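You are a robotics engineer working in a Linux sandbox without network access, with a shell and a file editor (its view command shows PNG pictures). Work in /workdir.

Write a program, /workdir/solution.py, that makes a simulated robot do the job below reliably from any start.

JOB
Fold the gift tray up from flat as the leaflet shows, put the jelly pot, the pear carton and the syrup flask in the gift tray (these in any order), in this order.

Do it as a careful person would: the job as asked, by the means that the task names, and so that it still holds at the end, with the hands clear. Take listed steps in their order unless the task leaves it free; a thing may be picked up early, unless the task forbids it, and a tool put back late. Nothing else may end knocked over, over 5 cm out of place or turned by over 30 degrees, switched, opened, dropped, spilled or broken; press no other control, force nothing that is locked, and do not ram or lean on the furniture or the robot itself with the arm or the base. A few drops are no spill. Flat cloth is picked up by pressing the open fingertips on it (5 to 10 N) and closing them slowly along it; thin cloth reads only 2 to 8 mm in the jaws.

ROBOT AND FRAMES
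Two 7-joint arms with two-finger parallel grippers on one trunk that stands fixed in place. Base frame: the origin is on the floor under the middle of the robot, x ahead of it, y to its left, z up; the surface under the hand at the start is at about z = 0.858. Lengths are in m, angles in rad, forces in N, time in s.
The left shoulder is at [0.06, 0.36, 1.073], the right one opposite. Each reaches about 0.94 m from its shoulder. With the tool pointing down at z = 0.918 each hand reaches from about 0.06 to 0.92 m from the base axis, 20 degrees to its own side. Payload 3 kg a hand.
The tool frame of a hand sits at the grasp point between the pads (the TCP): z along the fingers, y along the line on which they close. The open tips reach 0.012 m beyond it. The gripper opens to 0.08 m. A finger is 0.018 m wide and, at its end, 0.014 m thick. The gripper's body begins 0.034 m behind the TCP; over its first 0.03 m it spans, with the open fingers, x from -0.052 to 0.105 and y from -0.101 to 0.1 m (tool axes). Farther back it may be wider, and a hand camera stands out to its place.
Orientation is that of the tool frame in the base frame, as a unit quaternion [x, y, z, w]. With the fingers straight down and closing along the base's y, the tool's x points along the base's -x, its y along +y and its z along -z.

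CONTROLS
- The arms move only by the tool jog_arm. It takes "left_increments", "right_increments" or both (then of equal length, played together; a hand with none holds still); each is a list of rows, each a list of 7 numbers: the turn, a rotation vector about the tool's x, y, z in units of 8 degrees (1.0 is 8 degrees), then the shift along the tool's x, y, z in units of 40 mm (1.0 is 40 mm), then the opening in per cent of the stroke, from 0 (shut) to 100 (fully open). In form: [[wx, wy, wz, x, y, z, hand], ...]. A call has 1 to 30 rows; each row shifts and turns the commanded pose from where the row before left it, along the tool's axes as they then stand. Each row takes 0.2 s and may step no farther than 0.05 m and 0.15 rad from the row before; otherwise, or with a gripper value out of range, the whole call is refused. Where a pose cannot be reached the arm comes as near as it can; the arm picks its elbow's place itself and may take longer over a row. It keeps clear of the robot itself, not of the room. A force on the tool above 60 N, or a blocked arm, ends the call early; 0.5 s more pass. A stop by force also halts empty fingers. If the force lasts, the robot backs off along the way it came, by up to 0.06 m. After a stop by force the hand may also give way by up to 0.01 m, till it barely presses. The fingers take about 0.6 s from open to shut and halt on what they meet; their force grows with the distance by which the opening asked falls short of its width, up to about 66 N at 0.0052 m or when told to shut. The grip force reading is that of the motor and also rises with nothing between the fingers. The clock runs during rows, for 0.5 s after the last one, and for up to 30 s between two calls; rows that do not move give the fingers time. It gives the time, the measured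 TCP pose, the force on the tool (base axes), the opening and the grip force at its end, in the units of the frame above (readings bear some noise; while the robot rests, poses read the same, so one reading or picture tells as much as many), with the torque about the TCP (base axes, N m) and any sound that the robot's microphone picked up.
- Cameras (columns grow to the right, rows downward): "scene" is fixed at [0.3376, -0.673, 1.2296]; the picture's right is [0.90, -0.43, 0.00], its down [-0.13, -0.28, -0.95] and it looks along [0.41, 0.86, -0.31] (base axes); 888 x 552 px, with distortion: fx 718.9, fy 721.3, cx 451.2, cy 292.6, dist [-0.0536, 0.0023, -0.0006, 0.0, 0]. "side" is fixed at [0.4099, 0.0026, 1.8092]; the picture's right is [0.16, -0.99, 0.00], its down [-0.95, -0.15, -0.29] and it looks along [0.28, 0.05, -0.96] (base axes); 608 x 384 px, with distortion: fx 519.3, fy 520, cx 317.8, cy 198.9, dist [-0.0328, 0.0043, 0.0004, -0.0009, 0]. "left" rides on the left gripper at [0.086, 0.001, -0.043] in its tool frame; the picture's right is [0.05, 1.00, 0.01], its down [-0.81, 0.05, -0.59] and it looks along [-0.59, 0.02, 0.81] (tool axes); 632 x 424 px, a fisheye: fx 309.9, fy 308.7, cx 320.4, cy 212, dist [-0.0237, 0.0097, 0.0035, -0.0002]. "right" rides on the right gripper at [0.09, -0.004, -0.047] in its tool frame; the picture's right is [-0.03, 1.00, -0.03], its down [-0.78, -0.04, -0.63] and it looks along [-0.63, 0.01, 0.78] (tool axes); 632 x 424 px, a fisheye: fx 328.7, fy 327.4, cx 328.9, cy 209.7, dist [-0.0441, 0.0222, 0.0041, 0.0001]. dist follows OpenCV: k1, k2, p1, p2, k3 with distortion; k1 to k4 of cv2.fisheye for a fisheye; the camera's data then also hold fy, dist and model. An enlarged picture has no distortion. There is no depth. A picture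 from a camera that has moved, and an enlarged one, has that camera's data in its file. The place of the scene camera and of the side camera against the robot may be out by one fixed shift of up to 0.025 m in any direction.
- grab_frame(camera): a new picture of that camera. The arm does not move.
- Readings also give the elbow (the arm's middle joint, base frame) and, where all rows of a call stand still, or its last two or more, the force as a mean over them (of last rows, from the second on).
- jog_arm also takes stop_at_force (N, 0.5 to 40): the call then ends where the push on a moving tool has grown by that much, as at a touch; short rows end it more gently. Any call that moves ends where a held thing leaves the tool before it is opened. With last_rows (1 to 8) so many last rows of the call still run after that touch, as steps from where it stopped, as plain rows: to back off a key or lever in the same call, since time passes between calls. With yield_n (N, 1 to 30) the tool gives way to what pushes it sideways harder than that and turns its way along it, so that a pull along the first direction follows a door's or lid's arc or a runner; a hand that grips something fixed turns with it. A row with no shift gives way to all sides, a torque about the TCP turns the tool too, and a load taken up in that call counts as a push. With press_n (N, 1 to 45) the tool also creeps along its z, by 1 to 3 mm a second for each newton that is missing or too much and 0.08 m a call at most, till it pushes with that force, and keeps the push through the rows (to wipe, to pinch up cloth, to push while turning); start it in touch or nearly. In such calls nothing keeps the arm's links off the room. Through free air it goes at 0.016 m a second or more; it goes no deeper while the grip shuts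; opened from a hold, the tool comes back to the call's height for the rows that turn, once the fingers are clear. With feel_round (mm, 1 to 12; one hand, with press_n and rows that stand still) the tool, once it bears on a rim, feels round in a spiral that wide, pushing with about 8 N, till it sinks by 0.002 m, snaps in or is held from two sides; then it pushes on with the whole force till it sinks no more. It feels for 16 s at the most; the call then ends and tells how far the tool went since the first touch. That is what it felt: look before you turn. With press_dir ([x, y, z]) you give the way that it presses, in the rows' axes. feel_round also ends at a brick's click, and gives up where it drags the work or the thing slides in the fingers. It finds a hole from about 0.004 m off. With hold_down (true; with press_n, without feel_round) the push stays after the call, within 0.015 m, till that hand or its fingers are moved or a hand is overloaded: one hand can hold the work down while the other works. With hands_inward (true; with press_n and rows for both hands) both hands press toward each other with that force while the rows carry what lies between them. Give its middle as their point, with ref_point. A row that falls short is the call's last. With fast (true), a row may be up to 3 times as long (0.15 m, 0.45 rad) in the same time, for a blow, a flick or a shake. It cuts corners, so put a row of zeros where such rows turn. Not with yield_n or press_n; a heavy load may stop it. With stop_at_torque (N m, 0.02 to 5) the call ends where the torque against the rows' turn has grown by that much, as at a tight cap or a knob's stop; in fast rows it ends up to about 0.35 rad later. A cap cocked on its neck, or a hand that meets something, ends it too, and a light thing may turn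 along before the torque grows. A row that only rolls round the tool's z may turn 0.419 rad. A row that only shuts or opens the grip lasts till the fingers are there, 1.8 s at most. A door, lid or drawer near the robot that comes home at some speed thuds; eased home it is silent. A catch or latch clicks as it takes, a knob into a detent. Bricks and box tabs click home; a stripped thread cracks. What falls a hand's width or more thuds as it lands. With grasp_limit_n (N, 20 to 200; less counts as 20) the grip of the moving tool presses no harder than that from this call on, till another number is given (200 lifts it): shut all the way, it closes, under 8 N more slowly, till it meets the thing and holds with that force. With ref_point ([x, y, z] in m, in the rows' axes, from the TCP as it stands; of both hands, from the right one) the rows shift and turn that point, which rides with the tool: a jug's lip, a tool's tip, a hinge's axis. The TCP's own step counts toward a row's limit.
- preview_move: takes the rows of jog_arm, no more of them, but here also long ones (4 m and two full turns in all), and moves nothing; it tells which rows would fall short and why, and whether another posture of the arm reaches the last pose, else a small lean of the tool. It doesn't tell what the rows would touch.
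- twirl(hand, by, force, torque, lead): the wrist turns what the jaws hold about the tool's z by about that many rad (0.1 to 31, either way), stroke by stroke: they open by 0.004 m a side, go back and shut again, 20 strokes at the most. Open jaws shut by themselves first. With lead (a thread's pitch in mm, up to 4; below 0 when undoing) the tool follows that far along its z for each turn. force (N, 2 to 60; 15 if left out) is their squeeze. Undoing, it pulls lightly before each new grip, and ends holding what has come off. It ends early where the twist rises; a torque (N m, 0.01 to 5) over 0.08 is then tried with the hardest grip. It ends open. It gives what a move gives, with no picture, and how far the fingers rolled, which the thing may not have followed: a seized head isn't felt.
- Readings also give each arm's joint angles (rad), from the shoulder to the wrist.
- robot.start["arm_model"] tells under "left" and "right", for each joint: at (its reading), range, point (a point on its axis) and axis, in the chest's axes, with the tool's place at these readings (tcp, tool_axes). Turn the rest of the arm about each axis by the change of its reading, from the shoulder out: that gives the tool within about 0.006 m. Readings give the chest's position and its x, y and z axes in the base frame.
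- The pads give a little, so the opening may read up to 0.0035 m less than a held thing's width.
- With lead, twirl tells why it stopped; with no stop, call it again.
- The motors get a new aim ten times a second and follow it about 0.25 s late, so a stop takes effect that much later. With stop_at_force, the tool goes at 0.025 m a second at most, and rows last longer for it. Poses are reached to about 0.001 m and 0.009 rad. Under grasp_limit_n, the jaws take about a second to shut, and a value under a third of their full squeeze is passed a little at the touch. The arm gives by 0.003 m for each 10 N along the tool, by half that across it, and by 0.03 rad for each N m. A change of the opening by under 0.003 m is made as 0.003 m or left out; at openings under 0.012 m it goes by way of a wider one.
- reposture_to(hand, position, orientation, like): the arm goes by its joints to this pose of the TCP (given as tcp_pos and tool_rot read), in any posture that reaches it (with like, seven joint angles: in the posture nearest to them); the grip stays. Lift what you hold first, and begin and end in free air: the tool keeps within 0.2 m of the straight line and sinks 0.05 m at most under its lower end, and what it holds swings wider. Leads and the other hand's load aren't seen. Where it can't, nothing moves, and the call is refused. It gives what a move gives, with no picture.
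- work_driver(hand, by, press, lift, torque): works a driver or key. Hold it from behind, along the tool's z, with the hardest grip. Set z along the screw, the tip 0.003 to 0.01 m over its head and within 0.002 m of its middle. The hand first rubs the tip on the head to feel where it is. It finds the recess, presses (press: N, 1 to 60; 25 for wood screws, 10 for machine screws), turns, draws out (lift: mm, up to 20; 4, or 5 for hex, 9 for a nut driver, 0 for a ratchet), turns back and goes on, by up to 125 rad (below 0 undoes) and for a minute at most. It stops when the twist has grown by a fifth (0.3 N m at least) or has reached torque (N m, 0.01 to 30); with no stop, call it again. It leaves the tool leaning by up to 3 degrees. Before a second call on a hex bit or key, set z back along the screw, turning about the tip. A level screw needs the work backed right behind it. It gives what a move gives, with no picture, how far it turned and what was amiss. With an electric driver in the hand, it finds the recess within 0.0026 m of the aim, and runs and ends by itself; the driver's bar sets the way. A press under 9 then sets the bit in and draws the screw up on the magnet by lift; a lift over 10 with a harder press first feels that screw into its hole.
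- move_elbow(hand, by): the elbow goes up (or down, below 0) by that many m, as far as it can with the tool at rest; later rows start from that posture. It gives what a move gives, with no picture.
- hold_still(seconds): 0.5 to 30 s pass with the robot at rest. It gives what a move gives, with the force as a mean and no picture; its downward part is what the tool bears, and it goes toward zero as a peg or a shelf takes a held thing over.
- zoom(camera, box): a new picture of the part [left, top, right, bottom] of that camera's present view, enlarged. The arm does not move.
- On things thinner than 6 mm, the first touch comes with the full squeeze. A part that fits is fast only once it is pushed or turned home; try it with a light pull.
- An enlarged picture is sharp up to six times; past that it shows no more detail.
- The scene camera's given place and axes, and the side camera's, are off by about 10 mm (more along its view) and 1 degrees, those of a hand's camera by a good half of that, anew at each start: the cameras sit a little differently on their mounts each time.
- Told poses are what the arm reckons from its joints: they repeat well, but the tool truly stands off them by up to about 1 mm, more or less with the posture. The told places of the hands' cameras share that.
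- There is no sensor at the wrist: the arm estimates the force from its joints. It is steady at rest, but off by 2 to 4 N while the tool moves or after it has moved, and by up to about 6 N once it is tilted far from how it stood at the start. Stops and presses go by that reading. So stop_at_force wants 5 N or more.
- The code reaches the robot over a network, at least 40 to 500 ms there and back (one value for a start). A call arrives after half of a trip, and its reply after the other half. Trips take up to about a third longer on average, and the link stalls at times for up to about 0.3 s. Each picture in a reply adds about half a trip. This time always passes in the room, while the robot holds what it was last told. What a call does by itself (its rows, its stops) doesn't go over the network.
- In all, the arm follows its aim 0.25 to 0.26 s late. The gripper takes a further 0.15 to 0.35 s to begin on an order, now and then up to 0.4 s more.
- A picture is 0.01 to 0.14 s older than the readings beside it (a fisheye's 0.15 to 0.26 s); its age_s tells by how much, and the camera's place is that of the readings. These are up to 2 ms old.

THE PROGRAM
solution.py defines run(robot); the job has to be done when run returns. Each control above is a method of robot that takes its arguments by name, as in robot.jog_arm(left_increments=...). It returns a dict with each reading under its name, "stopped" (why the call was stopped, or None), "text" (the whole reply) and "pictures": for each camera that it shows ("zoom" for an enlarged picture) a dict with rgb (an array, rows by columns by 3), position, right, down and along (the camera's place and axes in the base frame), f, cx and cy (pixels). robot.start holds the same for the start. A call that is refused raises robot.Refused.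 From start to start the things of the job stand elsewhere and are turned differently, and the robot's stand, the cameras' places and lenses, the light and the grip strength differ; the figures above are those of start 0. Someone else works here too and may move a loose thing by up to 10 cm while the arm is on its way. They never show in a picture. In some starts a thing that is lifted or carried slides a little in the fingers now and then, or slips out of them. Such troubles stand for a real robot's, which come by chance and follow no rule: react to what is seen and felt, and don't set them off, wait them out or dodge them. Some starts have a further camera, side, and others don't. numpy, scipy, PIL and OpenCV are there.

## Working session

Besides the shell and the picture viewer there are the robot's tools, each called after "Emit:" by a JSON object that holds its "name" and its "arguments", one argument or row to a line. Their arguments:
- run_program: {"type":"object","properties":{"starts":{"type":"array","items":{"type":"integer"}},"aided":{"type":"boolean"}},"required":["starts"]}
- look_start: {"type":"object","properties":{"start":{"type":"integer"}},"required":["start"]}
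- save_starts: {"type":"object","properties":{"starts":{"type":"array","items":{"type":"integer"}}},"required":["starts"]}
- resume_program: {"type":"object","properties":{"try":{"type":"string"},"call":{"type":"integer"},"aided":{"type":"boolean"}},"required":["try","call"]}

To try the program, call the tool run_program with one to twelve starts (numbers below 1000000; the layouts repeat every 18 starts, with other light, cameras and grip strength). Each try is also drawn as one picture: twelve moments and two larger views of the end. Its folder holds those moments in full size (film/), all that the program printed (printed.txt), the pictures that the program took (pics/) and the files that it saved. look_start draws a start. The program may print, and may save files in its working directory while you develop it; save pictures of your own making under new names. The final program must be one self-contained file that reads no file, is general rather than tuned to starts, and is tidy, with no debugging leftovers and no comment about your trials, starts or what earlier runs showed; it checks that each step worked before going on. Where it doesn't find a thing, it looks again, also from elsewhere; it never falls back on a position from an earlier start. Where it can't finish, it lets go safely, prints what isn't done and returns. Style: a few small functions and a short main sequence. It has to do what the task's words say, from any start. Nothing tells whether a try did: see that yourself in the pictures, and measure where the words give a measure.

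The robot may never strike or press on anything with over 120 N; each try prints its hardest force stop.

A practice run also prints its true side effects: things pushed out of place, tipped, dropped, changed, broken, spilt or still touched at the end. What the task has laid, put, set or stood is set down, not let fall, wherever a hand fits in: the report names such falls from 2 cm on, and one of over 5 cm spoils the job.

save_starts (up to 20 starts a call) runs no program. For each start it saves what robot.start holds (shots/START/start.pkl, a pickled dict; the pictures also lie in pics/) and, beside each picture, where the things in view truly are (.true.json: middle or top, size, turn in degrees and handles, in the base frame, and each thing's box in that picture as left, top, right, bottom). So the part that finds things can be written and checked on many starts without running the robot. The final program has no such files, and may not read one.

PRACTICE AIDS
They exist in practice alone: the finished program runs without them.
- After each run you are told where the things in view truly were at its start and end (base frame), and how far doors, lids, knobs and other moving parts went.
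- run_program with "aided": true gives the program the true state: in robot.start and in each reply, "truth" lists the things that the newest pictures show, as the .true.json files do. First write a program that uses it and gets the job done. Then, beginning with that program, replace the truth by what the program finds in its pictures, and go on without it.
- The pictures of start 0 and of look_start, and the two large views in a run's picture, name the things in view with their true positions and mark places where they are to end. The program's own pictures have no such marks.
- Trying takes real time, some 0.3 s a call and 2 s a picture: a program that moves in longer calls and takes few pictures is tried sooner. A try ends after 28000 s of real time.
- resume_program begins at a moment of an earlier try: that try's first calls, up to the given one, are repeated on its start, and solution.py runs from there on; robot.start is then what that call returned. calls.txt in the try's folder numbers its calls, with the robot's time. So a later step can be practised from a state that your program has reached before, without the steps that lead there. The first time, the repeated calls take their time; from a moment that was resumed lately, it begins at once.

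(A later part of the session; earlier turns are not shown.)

```bash
cd /workdir && wc -l src/*.py dev/t*.py && cat src/a_base.py
```

```text
  222 src/a_base.py
  167 src/b_see.py
  121 src/c_plan.py
  223 src/d_fold.py
   80 src/e_items.py
  205 src/f_fill.py
   17 src/g_main.py
   60 dev/t1.py
   47 dev/t2.py
   13 dev/t3.py
   33 dev/t4.py
   53 dev/t5.py
   10 dev/tab.py
   26 dev/topv.py
 1277 total
"""Fold the gift tray up from its flat blank, then stand the pot, the carton and the flask in it.

Lengths are in mm and angles in degrees. The tray's own axes are u (along it, to the robot's
left), v (across it, away from the robot) and z (up from the table). An end is named by the
sign s of its u, a long wall by the sign w of its v.
"""
from collections import namedtuple
from contextlib import suppress
from dataclasses import dataclass, field, replace
from functools import cache
from itertools import product

import cv2
import numpy as np
from scipy import ndimage, optimize
from scipy.spatial import distance
from scipy.spatial.transform import Rotation

UP = np.array([0., 0., 1.])
HAND = {1: "left", -1: "right"}
SHOULDER = {"left": np.array([60, 360, 1073]), "right": np.array([60, -360, 1073])}
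TABLE = 860                                 # rough height of the table, until it has been felt
TIP, FINGER, STROKE = 12, 14, 80            # fingertip beyond the TCP, its thickness, full opening
CARD, WALL = 3, 48.5                        # thickness of the card, height of a long wall
HALF_U, HALF_V, EAR_U = 113.2, 66.5, 110    # creases of the end walls, long walls and ears

Pose = namedtuple("Pose", "p R gap")


class Trouble(Exception):
    """A step did not go as planned."""


class OutOfReach(Trouble):
    """An arm fell short of a pose."""


# ---------------------------------------------------------------- geometry

def unit(v):
    return np.asarray(v, float) / np.linalg.norm(v)


def cos_sin(angle):
    return np.cos(np.radians(angle)), np.sin(np.radians(angle))


def turn(axis, angle):
    return Rotation.from_rotvec(unit(axis) * np.radians(angle)).as_matrix()


def tool(z, x):
    """Tool axes with the fingers along z and the camera on the side of x."""
    z = unit(z)
    x = unit(x - z * (z @ x))
    return np.column_stack([x, np.cross(z, x), z])


def fingertip(point, R, side, gap, back=0):
    """The pose that puts a tip edge of the finger on that side on point: its pad's, or its back's."""
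    x = -9 * np.sign(R[2, 0]) if abs(R[2, 0]) > .05 else 0
    return Pose(point - R @ [x, np.sign(R[:, 1] @ side) * (gap / 2 + back), TIP], R, gap)


def down(yaw=0, tilt=0):
    """Fingers down and camera toward the robot; then turned, and the fingers tilted away from the camera."""
    return turn(UP, yaw) @ turn([0, 1, 0], 180 - tilt)


def slack(hand, p, R):
    """How much farther than that pose the arm could still stretch."""
    way = SHOULDER[hand] - p + 207 * R[:, 2]
    axial = way @ R[:, 2]
    return 700 - np.hypot(axial, np.sqrt(way @ way - axial ** 2) - 88)


def above(hand, pose, height):
    """The pose at that height, drawn in toward the shoulder as far as the arm needs."""
    p = np.r_[pose.p[:2], height]
    while slack(hand, p, pose.R) < 3:
        p[:2] += unit((SHOULDER[hand] - p)[:2])
    return pose._replace(p=p)


def other(hand):
    return "left" if hand == "right" else "right"


@dataclass
class Tray:
    """Where the tray lies, and how far each of its creases is folded."""
    x: float
    y: float
    yaw: float
    z: float
    folds: dict = field(default_factory=dict)

    @property
    def u(self):
        return np.array([*cos_sin(self.yaw + 90), 0])

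    @property
    def v(self):
        return np.array([*cos_sin(self.yaw), 0])

    def at(self, u, v, z):
        return np.array([self.x, self.y, self.z + z]) + u * self.u + v * self.v

    def local(self, points):
        return (points - self.at(0, 0, 0)) @ np.column_stack([self.u, self.v, UP])

    def angle(self, *crease):
        return self.folds.get(crease, 0.)

    def folded(self, folds):
        return replace(self, folds={**self.folds, **folds})


# ---------------------------------------------------------------- moving the arms

class Rig:
    """Moves the hands through absolute poses, and keeps the newest readings."""

    def __init__(self, robot):
        self.robot, self.reply, self.clicked = robot, robot.start, False
        self.sent = {hand: self.pose(hand) for hand in HAND.values()}
        self.aim = dict(self.sent)
        self.mounts = {hand: np.zeros(6) for hand in HAND.values()}

    def pose(self, hand):
        return Pose(1000 * np.array(self.reply[hand + "_tcp_pos"]),
                    Rotation.from_quat(self.reply[hand + "_tool_rot"]).as_matrix(),
                    float(np.clip(1000 * self.reply[hand + "_finger_gap"], 0, STROKE)))

    def force(self, hand):
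        return np.array(self.reply[hand + "_ft_force"])

    def settle(self, *hands):
        """In free air: count further rows from where the hands are, which takes out their error."""
        for hand in hands:
            self.sent[hand] = self.pose(hand)._replace(gap=self.sent[hand].gap)

    def steps(self, paths, step):
        """Cut the paths into rows, as (number of the waypoint, pose of each hand)."""
        here = {hand: self.sent[hand] for hand in paths}
        for k in range(max(map(len, paths.values()))):
            there = {hand: path[min(k, len(path) - 1)] for hand, path in paths.items()}
            shift = {hand: there[hand].p - here[hand].p for hand in paths}
            spin = {hand: Rotation.from_matrix(here[hand].R.T @ there[hand].R).as_rotvec() for hand in paths}
            n = 1 + int(max(max(np.linalg.norm(shift[h]) / step, np.linalg.norm(spin[h]) / .14) for h in paths))
            for t in np.arange(1, n + 1) / n:
                yield k, {h: Pose(here[h].p + t * shift[h], here[h].R @ Rotation.from_rotvec(t * spin[h]).as_matrix(),
                                  there[h].gap) for h in paths}
            here = there

    def send(self, steps, options):
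        rows = {hand + "_increments": [] for hand in steps[0][1]}
        sent = dict(self.sent)
        for _, poses in steps:
            for hand, pose in poses.items():
                p, R, _ = sent[hand]
                spin = Rotation.from_matrix(R.T @ pose.R).as_rotvec(degrees=True)
                rows[hand + "_increments"].append(np.r_[spin / 8, (pose.p - p) @ R / 40, 100 * pose.gap / STROKE].tolist())
                sent[hand] = pose
        self.reply = self.robot.jog_arm(**rows, **options)
        self.sent = sent
        self.clicked |= "click" in self.reply["text"]

    def go(self, paths, step=40, carrying=False, **options):
        """Run each hand through its list of poses. Returns whether a wanted touch ended the move."""
        paths = {**{hand: [aim] for hand, aim in self.aim.items() if np.abs(aim.p - self.sent[hand].p).max() > 2}, **paths}
        self.aim.update({hand: path[-1] for hand, path in paths.items()})
        todo = list(self.steps(paths, step))
        for _ in range(len(todo) // 30 + 6):
            now, todo = todo[:30], todo[30:]
            self.send(now, options)
            why = self.reply["stopped"]
            if why:
                self.settle(*HAND.values())
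            if why and "left the tool" in why and not carrying:
                row = int(why.split("row ")[1].split()[0]) if "row " in why else len(now)
                reached = now[min(row, len(now)) - 1][0]
                paths = {**{hand: [aim] for hand, aim in self.aim.items()},
                         **{hand: path[min(reached, len(path) - 1):] for hand, path in paths.items()}}
                todo = list(self.steps(paths, step))
            elif why or "out of reach" in self.reply["text"]:
                self.aim = dict(self.sent)
                if why and "stop_at_force" in options and "left the tool" not in why:
                    return True
                raise Trouble(why) if why else OutOfReach("a pose is out of reach")
            if not todo:
                return False
        raise Trouble("a move was stopped again and again")

    def rise(self, height):
        """Lift both hands straight up to that height at least, slowly at first."""
        low = {hand: aim._replace(p=np.r_[self.pose(hand).p[:2], max(aim.p[2], self.pose(hand).p[2])])
               for hand, aim in self.aim.items() if aim.p[2] < height - 5}
        if low:
            self.go({hand: [above(hand, a, min(a.p[2] + z, height)) for z in (0, 6, 14, 30, 1000)]
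                     for hand, a in low.items()})

    def hover(self, poses, height, margin=20):
        """Bring the hands over their poses at that height, then down to a margin above them."""
        self.go({hand: [above(hand, a, height), above(hand, a, a.p[2] + margin)] for hand, a in poses.items()})
        self.settle(*poses)

    def spread_elbow(self, hand):
        """An elbow that points outward takes its wrist out of the other hand's way."""
        self.reply = self.robot.move_elbow(hand=hand, by=-.06)
        self.settle(hand)

    def view(self, hand):
        return View(hand, self.robot.grab_frame(camera=hand)["pictures"][hand], self.mounts[hand])

    def look(self, poses):
        """Take a picture from each hand's pose, given as place and axes, or from as near to it as it gets."""
        self.rise(min(p[2] for p, _ in poses.values()) - 20)
        with suppress(OutOfReach):
            self.go({hand: [self.aim[hand]._replace(p=p), Pose(p, R, STROKE)] for hand, (p, R) in poses.items()})
        self.settle(*poses)
        return [self.view(hand) for hand in poses]
```

```bash
cd /workdir && cat src/d_fold.py
```

```text
# ---------------------------------------------------------------- folding

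def across(tray, s, roll=0):
    """Fingers down and closing across the tray, camera toward the end s."""
    return turn(tray.u, roll) @ tool(-UP, s * tray.u)


def slanted(tray, roll=0):
    """The right hand leaning away from the left one, so that both fit over the tray's middle."""
    return turn(tray.u, roll) @ tool(tray.u - UP, tray.u)


def along(tray, roll=0, tilt=0):
    """Fingers down and closing along the tray, camera toward the robot."""
    return turn(tray.u, tilt) @ turn(tray.v, roll) @ tool(-UP, -tray.v)


def steady(tray, u):
    """One finger on the floor at u, the near wall between the jaws."""
    return fingertip(tray.at(u, -30, CARD), across(tray, np.sign(u), 12), tray.v, STROKE, FINGER)


def take_places(rig, tray, worker, start, hold, press):
    """The worker goes to its start while the other hand presses the card onto the table."""
    holder = other(worker)
    rig.hover({holder: hold, worker: start}, tray.z + 150)
    rig.go({holder: [hold._replace(p=hold.p - UP * press)], worker: [start]}, step=4)


def crease_wall(rig, tray, w, attempt):
    """A flat wall offers no hold: pin it down and tilt the rest of the blank up by its far edge."""
    edge = np.array([2 * HALF_V, 0]) + WALL * np.array(cos_sin(max(tray.angle("wall", -w), 0)))
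    radius, slope = np.hypot(*edge), np.degrees(np.arctan2(edge[1], edge[0]))
    under, bite = min(.7 * edge[1], 6), 5 + 1.5 * attempt

    def pad(angle, depth, z):
        c, s = cos_sin(angle + slope)
        point = tray.at(5, w * (HALF_V - radius * c + depth), radius * s - under + z)
        return fingertip(point, across(tray, 1, -3 * w), -w * tray.v, STROKE)

    hold = fingertip(tray.at(-5, w * 99, CARD), slanted(tray, -5 * w), -w * tray.v, 50 if w > 0 else STROKE, FINGER)
    take_places(rig, tray, "left", pad(0, -8, 1.2), hold, 19)
    rig.go({"left": [pad(0, -1, .8), pad(0, 1, -1), pad(0, bite, -1), pad(0, bite, 0)]}, step=3)
    rig.go({"left": [pad(a, bite + .15 * min(a, 20), 1.2) for a in np.linspace(4.2, 42, 10)]}, step=8)
    rig.go({"left": [pad(a, 5, 1.2) for a in (35, 30, 25, 20)] + [pad(20, -20, 0)]}, step=12)


def fold_wall(rig, tray, w, attempt):
    """Push a long wall up and far over, so that it springs back to about upright."""
    worker = HAND[-w]
    R = slanted(tray) if w > 0 else across(tray, 1)

    def back(out, z):
        gap = np.clip(2 * (15 - out), 0, STROKE if w > 0 else 30)
        return fingertip(tray.at(-w * 30, w * (HALF_V + out), z), R, -w * tray.v, gap, FINGER)

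    def arc(angle):
        c, s = cos_sin(angle)
        if angle <= 90:
            return back(WALL * c + 1.5 * s - 4, max(2, WALL * s - 8))
        return back(42 * c - 2.5 * s, 1.5 + 40 * s - 1.5 * c)

    hold = fingertip(tray.at(w * 30, -w * 30, CARD), across(tray, 1, 12) if w > 0 else slanted(tray, -4),
                     w * tray.v, STROKE, FINGER)
    take_places(rig, tray, worker, back(60, 2), hold, 16)
    rig.go({worker: [arc(a) for a in (15, 22, *range(30, 171, 10))]}, step=6)
    for angle in (177, 183, 188, 192):
        if rig.force(worker)[2] < 24:
            rig.go({worker: [arc(angle)]}, step=4)
    rig.go({worker: [arc(a) for a in range(155, 64, -15)]}, step=12)


def fold_ears(rig, tray, s, attempt):
    """Sweep the ears at one end inward, well past square."""
    worker = HAND[s]

    def tips(w, angle, z):
        c, n = cos_sin(angle)
        off = 1.5 + 9 * abs(n) + FINGER * abs(c)
        return Pose(tray.at(s * (EAR_U + 40 * c + off * n), w * (HALF_V + 2 - 40 * n + off * c), z + TIP), across(tray, s), 0)

    take_places(rig, tray, worker, tips(1, -65, 65), steady(tray, -80 * s), 12)
    for w in (1, -1):
        rig.go({worker: [tips(w, -65, 65), tips(w, -65, 30)]}, step=20)
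        rig.go({worker: [tips(w, a, 30) for a in np.linspace(-50, 157, 14)]}, step=12)
        rig.go({worker: [tips(w, a, 30) for a in (120, 95, 70, 55)] + [tips(w, 55, 65)]}, step=20)


def raise_end(rig, tray, s, attempt):
    """Curl the flap's edge up with a pad, take it again from below and swing the end wall up."""
    worker = HAND[s]

    def pad(*points, bite=0):
        return [fingertip(tray.at(s * (u - bite), 0, z), along(tray, -s * np.interp(u, (100, 175), (12, 3))),
                          s * tray.u, np.interp(u, (100, 175), (34, 56))) for u, z in points]

    take_places(rig, tray, worker, *pad((223, 1.2)), steady(tray, -65 * s), 19)
    rig.go({worker: pad((216, .8), (214, -1)) + pad((210.5, -1), (210.5, 0), bite=attempt)}, step=3)
    rig.go({worker: pad((209, 7), (206, 14), (203, 20.5), (199, 27), (192.5, 34), (186, 38), bite=attempt)}, step=10)
    rig.go({worker: pad((203, 31), (218, 18), (219, 6), (209, 7), (196, 22), (180, 33), (170, 41), (159, 52),
                        (146, 61), (130, 67), (113, 69), (102, 68))}, step=8)
    rig.go({worker: [a._replace(gap=34) for a in pad((130, 70), (160, 72), (185, 74), (190, 110))]}, step=15)


def astride(tray, s, inner, outer, z, tilt=0):
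    """The jaws astride an end wall, their pads that far from the tray's middle and their tips that high."""
    return Pose(tray.at(s * (inner + outer) / 2, 0, z + TIP), along(tray, 0, tilt), outer - inner)


def press_home(rig, tray, s, pinch):
    """Press on the wall's top with the palm, harder and harder, until the tabs click into their slots.

    Meanwhile the jaws keep the tabs over the slots. They pinch lightly, since they also brake the wall.
    """
    worker, give = HAND[s], np.zeros(3)
    rest = astride(tray, s, 105, 118, 7, 4)
    rig.go({worker: [rest] * 3 + [rest._replace(gap=pinch)] * 4}, step=3)
    for depth in (6, 11, 15, 18, *range(20, 33, 2)):
        rig.go({worker: [Pose(rest.p + give - depth * UP, rest.R, rest.gap if rig.clicked else pinch)]}, step=2)
        if rig.force(worker)[2] > (40 if rig.pose(worker).gap > 12 else 50):
            return
        give += rig.force(worker) * [.15, .15, 0]


def lock_end(rig, tray, s, attempt):
    """Roll the inner wall over the ears, pinch it upright and press it home."""
    worker = HAND[s]

    def jaws(*stations):
        return [astride(tray, s, *station) for station in stations]

    curl = tray.angle("top", s) + tray.angle("inner", s) if attempt else 0
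    if curl > 100:
        sweep = jaws((100, 180, 66), (85, 165, 66), (85, 165, 30), (65, 145, 32),
                     *[(inner, 119, 46) for inner in range(39, 82, 6)], (84, 116, 45), (88, 116, 39), (89, 117, 32))
    else:
        z = 72 if curl < 65 else 62
        sweep = jaws((224, 224, 38), (174, 174, z - 8), (149, 169, z), (127, 167, z + 2), (109, 159, z - 2), (94, 138, 62),
                     (78, 130, 56), (83, 130, 52), (87, 129, 46), (89, 128, 37))
    take_places(rig, tray, worker, sweep[0], steady(tray, -75 * s), 14)
    if rig.go({worker: sweep}, step=7, stop_at_force=22):
        raise Trouble("the end wall does not give way")
    # The outer pad keeps off the wall until the step in the finger has passed the wall's top.
    rig.go({worker: jaws((90, 128, 28)) * 2}, step=4)
    if tray.local(rig.pose(worker).p)[2] > 39 + TIP:
        raise Trouble("the inner wall jams")
    rig.go({worker: jaws((90, 123, 27, 4), (91, 119, 25, 4), (95, 119, 20, 4), (98, 119, 13, 4))}, step=3)
    for pinch in (8.5, 9.3, 7.5, 8.5, 6):
        if not rig.clicked:
            press_home(rig, tray, s, pinch)
    z = tray.local(rig.pose(worker).p)[2] - TIP - 1
    rig.go({worker: jaws((105, 118, z, 4), *[(80, 140, z, 4)] * 4)}, step=4)


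def let_go(rig):
    """Stop pushing and open both hands where they are."""
    rig.settle(*HAND.values())
    rig.go({hand: [pose._replace(gap=STROKE)] * 4 for hand, pose in rig.sent.items()})


def inspect(rig, guesses, creases=(), slant=False):
    """Look at the tray from both ends; if it does not show, again from higher up."""
    tray = guesses[0]
    for height in (170, 240):
        views = rig.look({"left": (tray.at(140, 0, height), across(tray, 1)),
                          "right": (tray.at(-140, 0, height), slanted(tray) if slant else across(tray, -1))})
        seen = max((read_tray(views, guess, creases) for guess in guesses), key=lambda t: contrast(views, t, 2)[0])
        if contrast(views, seen, 2)[0] > .3:
            return seen
    raise Trouble("the tray is not to be seen")


def try_step(rig, tray, step, side, attempt, expected):
    """Do a folding step once, then measure the long walls and the creases that it should have folded."""
    try:
        step(rig, tray, side, attempt)
    except Trouble as trouble:
        print(f"{step.__name__} broke off: {trouble}")
        let_go(rig)
    creases = [("wall", 1), ("wall", -1), *(crease for crease in expected if crease[0] in ("ear", "outer"))]
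    return inspect(rig, [tray.folded(expected), tray], creases, slant=step in (crease_wall, fold_wall))


def work(rig, tray, step, side, expected, done):
    """Repeat a folding step until the pictures show that it is done."""
    for attempt in range(4):
        if not done(tray):
            tray = try_step(rig, tray, step, side, attempt, expected)
    if not done(tray):
        raise Trouble(f"{step.__name__} did not work")
    return tray


def close_end(rig, tray, s):
    """Raise an end wall and lock it, until its tabs are heard to click home."""
    raised = {("outer", s): 36, ("inner", s): 38}
    locked = dict.fromkeys([("outer", s), ("top", s), ("inner", s)], 90)
    rig.clicked = False
    for attempt in range(4):
        tray = work(rig, tray, raise_end, s, raised, lambda t: t.angle("outer", s) > 18)
        tray = try_step(rig, tray, lock_end, s, attempt, locked)
        if rig.clicked:
            return tray.folded({**locked, ("ear", s, 1): 90, ("ear", s, -1): 90})
    raise Trouble("an end wall does not lock")


def fold_tray(rig, tray):
    """The leaflet's order: long walls, ears, then each end wall up and its inner wall over and home."""
    for w in (1, -1):
        tray = work(rig, tray, crease_wall, w, {("wall", w): 15}, lambda t: t.angle("wall", w) > 8)
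    for w in (-1, 1):
        upright = {("wall", w): 89, ("ear", 1, w): -38, ("ear", -1, w): -38}
        tray = work(rig, tray, fold_wall, w, upright, lambda t: t.angle("wall", w) > 83)
    rig.go({"right": [Pose(tray.at(-140, 0, 230), along(tray), STROKE)]})
    rig.spread_elbow("left")
    for s in HAND:
        ears = {("ear", s, w): 84 for w in (1, -1)}
        tray = work(rig, tray, fold_ears, s, ears, lambda t: min(t.angle(*ear) for ear in ears) > 60)
    for s in HAND:
        tray = close_end(rig, tray, s)
    return tray
```

```bash
cd /workdir && cat src/f_fill.py src/g_main.py
```

```text
# ---------------------------------------------------------------- filling the tray

SPOTS = [(64, 22), (-64, 22), (0, -22)]     # as (u, v), in the order in which they are filled
HAND_BOXES = [((-30, -101, -300), (30, 101, -34)), ((-52, -45, -300), (105, 45, -30))]
Grip = namedtuple("Grip", "yaw tilt depth play")
Move = namedtuple("Move", "cost gift grip placed final obstacles")


def hull(gift):
    """Points round a gift, ring by ring from its foot to its top."""
    radii, levels = np.transpose(gift.kind.profile or [(1, 0), (1, 1)])
    ring = np.column_stack([*cos_sin(np.arange(0, 360, 15)), np.zeros(24)])
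    ring *= gift.length / 2 if gift.kind.profile else [gift.length / 2, gift.width / 2, 0] / abs(ring).max(1, keepdims=True)
    rings = [ring * np.interp(t, levels, radii) + t * gift.height * UP for t in np.linspace(0, 1, 11)]
    return np.concatenate(rings) @ turn(UP, gift.yaw).T + gift[1:4]


def in_tray(tray, gift):
    return (abs(tray.local(hull(gift))[:, :2]) < [HALF_U, HALF_V + 3]).all()


def span(gift, grip):
    """How wide the gift is between the pads."""
    if gift.kind.profile:
        return gift.length * gift.kind.profile[-1][0]
    return np.abs(cos_sin(grip.yaw - gift.yaw)) @ [gift.width, gift.length]


def around(gift, grip, lift=0):
    """The right hand round the gift's top, a little open."""
    p = np.array([gift.x, gift.y, gift.foot + gift.height + TIP - grip.depth + lift])
    return Pose(p, down(grip.yaw, grip.tilt), min(span(gift, grip) + grip.play, STROKE))


def hand_room(pose, points):
    """How far the hand keeps from those points."""
    local = (points - pose.p) @ pose.R
    fingers = (-12, -pose.gap / 2 - 20, -34), (12, pose.gap / 2 + 20, TIP)
    return min(np.maximum(low - local, local - high).max(1).min() for low, high in [fingers, *HAND_BOXES])


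def grip_worth(gift, grip, obstacles):
    """Room and reach to spare, as far as they count; a straight wrist is preferred."""
    pose = around(gift, grip)
    twist = abs(grip.yaw - np.degrees(np.arctan2(*(pose.p - SHOULDER["right"])[1::-1])))
    reach = slack("right", pose.p + 75 * UP, pose.R)
    return min(hand_room(pose, obstacles), 3 * reach, 140 - twist, 15) - twist / 60


def plan_move(tray, gift, spot, obstacles):
    """The easiest way to take a gift and stand it near a spot in the tray."""
    def room_round(placed):
        return distance.cdist(hull(placed)[:24, :2], obstacles[:, :2]).min()

    obstacles = obstacles[distance.cdist(obstacles, [gift[1:4], tray.at(0, 0, 0)]).min(1) < 260]
    yaws = np.arange(-105, 170, 15) if gift.kind.profile else gift.yaw % 90 + np.arange(-180, 91, 90)
    moves = []
    for tilt, depth in product((0, 12, 25), (24, 17)):
        ease, grip = max((grip_worth(gift, grip, obstacles) - (span(gift, grip) > gift.width + 8), grip)
                         for grip in (Grip(yaw, tilt, depth, 26) for yaw in yaws))
        for du, share, yaw in product((-6, 0, 6), (0, .5, 1), tray.yaw + np.arange(-90, 136, 45 if gift.kind.profile else 90)):
            placed = Gift(gift.kind, *tray.at(spot[0] + du, spot[1] * share, CARD), gift.yaw + yaw - grip.yaw, *gift[5:])
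            final = grip._replace(yaw=yaw, play=12)
            eases = ease, grip_worth(placed, final, obstacles), min(room_round(placed), 18) - 3
            worth = min(eases) + sum(eases) / 5 + depth / 2 - tilt / 5 - abs(du) / 50 + share
            moves.append(Move(np.exp(-worth / 4), gift, grip, placed, final, obstacles))
    return min(moves, key=lambda move: move.cost)


def next_move(tray, table, gifts):
    """The first move of the order that is easiest as a whole."""
    waiting = [gift for gift in gifts.values() if not in_tray(tray, gift)]
    fixed, moves = [edges(tray)[0], table.clutter + 60 * UP, table.clutter + 120 * UP], []
    for gift in waiting:
        move = plan_move(tray, gift, SPOTS[-len(waiting)], np.concatenate(fixed + [hull(g) for g in gifts.values() if g is not gift]))
        later = next_move(tray, table, {**gifts, gift.kind.name: move.placed}).cost if len(waiting) > 1 else 0
        moves.append(move._replace(cost=move.cost + later))
    return min(moves, key=lambda move: move.cost)


def places_near(point, reach, spacing=6):
    ticks = np.arange(-reach, reach + 1, spacing)
    return np.array(list(product(ticks, ticks))) + point[:2]


def take(rig, gift, grip):
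    """Make sure from close by that the gift is still there, and grip it gently. Returns it as seen."""
    over = above("right", around(gift, grip), gift.foot + gift.height + 75)
    rig.hover({"right": over._replace(gap=STROKE)}, rig.aim["right"].p[2], 0)
    seen, score = find_gift([rig.view("right")], gift.kind, places_near(gift[1:3], 60, 4), (gift.foot, gift.foot), gift[5:])
    if np.hypot(seen.x - gift.x, seen.y - gift.y) > 8:
        raise Trouble("it is no longer where it was")
    pose = around(seen, grip)
    rig.go({"right": [around(seen, grip, grip.depth + 25)]})
    rig.settle("right")
    if rig.go({"right": [pose]}, step=5, stop_at_force=7):
        raise Trouble("the hand met something")
    rig.go({"right": [pose._replace(gap=0)] * 3}, grasp_limit_n=20)
    if abs(rig.pose("right").gap - span(gift, grip)) > 7:
        raise Trouble("it is not between the fingers")
    return seen


def way_over(gift, grip, placed, final, obstacles):
    """The way up from the gift and over to its new place, no higher than what lies between calls for."""
    line = np.linspace(gift[1:3], placed[1:3], 30)
    aside = distance.cdist(obstacles[:, :2], line).min(1)
    foot = max(obstacles[aside < gift.length, 2].max(initial=gift.foot) + 30,
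               obstacles[aside < 130, 2].max(initial=0) + 20 - gift.height + 2 * grip.tilt)
    halfway = gift._replace(x=line[15, 0], y=line[15, 1]), grip._replace(yaw=(grip.yaw + final.yaw) / 2)
    way = [around(gift, grip, 10), *(around(g, how, foot - g.foot) for g, how in ((gift, grip), halfway, (placed, final)))]
    return [above("right", pose, pose.p[2]) for pose in way]


def holding(rig):
    return rig.pose("right").gap > 12


def carry(rig, way, step=25, **options):
    touched = rig.go({"right": [pose._replace(gap=0) for pose in way]}, step, carrying=True, **options)
    if not holding(rig):
        raise Trouble("it has slipped out")
    return touched


def set_down(rig, placed, grip):
    """Lower the gift until it is felt to stand where it should, then open the hand."""
    carry(rig, [around(placed, grip, 72)])
    rig.settle("right")
    touched = carry(rig, [around(placed, grip, -22)], step=5, stop_at_force=6)
    if not touched or rig.pose("right").p[2] > around(placed, grip, 30).p[2]:
        raise Trouble("it does not come to stand")
    rig.go({"right": [rig.aim["right"]._replace(gap=around(placed, grip).gap)] * 3})


def move_gift(rig, tray, gift, grip, placed, final, obstacles):
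    """Take a gift to the tray, on which the left camera keeps an eye. If that fails, put it back."""
    rig.go({"left": [Pose(tray.at(330, 0, 240), across(tray, 1), STROKE)]})
    gift = take(rig, gift, grip)
    way = way_over(gift, grip, placed, final, obstacles)
    try:
        carry(rig, way)
        now = read_tray([rig.view("left")], tray)
        if np.hypot(now.x - tray.x, now.y - tray.y) > 10:
            raise Trouble("the tray is no longer where it was")
        set_down(rig, placed, final)
    except Trouble:
        if holding(rig):
            carry(rig, [above("right", rig.pose("right"), way[2].p[2]), way[2], way[1]])
            set_down(rig, gift, grip)
        raise


def survey(rig, tray, table, known):
    """Look at the tray and the board from three sides each; if need be, again from higher up."""
    def over(hand, point, yaw):
        return above(hand, Pose(point - 30 * turn(UP, yaw)[:, 0], down(yaw), 0), tray.z + height)[:2]

    for height, reach, yaws in (265, 210, (90, 0, -80)), (330, 280, (-50, 30, 100)):
        inner, outer = zip(*[rig.look({"left": over("left", tray.at(30, 0, 0), .75 * yaw - 35),
                                       "right": over("right", table.board, yaw)}) for yaw in yaws])
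        seen, gifts = read_tray(inner, tray), {}
        for kind in KINDS:
            size = known[kind.name][5:] if known else None
            tries = [find_gift(outer, kind, places_near(table.board, reach), (tray.z + (0 if known else 9), tray.z + 13), size)]
            if known:
                tries.append(find_gift(inner, kind, places_near(seen.at(0, 0, 0), reach - 90), (tray.z, tray.z + 6), size))
            gift, score = max(tries, key=lambda pair: pair[1])
            if score > .15:
                gifts[kind.name] = gift
        if len(gifts) == len(KINDS) and contrast(inner, seen, 2)[0] > .2:
            return seen, gifts
    raise Trouble("the tray or one of the gifts is not to be seen")


def push_tray(rig, tray, way):
    """Shove the finished tray toward the right arm with both fingers of the left hand."""
    def fingers(u):
        return Pose(tray.at(u, 0, 22 + TIP), across(tray, 1), STROKE)

    rig.go({"right": [Pose(tray.at(-420, 0, 270), along(tray), STROKE)]})
    rig.hover({"left": fingers(150)}, rig.aim["left"].p[2], 0)
    rig.go({"left": [fingers(124 - way), fingers(145 - way)]}, step=5, stop_at_force=12)
    return Tray(*tray.at(-way, 0, 0)[:2], tray.yaw, tray.z, tray.folds)


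def fill_tray(rig, tray, table):
    """Bring over one gift after the other, and look at everything anew after each."""
    if tray.y > 200:
        tray = push_tray(rig, tray, tray.y - 180)
    gifts = {}
    for _ in range(10):
        tray, gifts = survey(rig, tray, table, gifts)
        missing = [name for name, gift in gifts.items() if not in_tray(tray, gift)]
        if not missing:
            return
        move = next_move(tray, table, gifts)
        try:
            move_gift(rig, tray, *move[1:])
        except Trouble as trouble:
            print(f"Moving the {move.gift.kind.name} broke off: {trouble}")
            let_go(rig)
    raise Trouble("last seen outside it: " + ", ".join(missing))


# ---------------------------------------------------------------- the job

def run(robot):
    rig, undone = Rig(robot), "The tray is neither fully folded nor filled"
    try:
        tray, table = bring_blank(rig)
        tray = fold_tray(rig, tray)
        undone = "The tray is folded, but not filled"
        fill_tray(rig, tray, table)
        print("The tray is folded, and the three gifts stand in it.")
    except (Trouble, robot.Refused) as trouble:
        print(f"{undone}: {trouble}.")
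        with suppress(Trouble, robot.Refused):
            let_go(rig)
            rig.rise(TABLE + 250)
```

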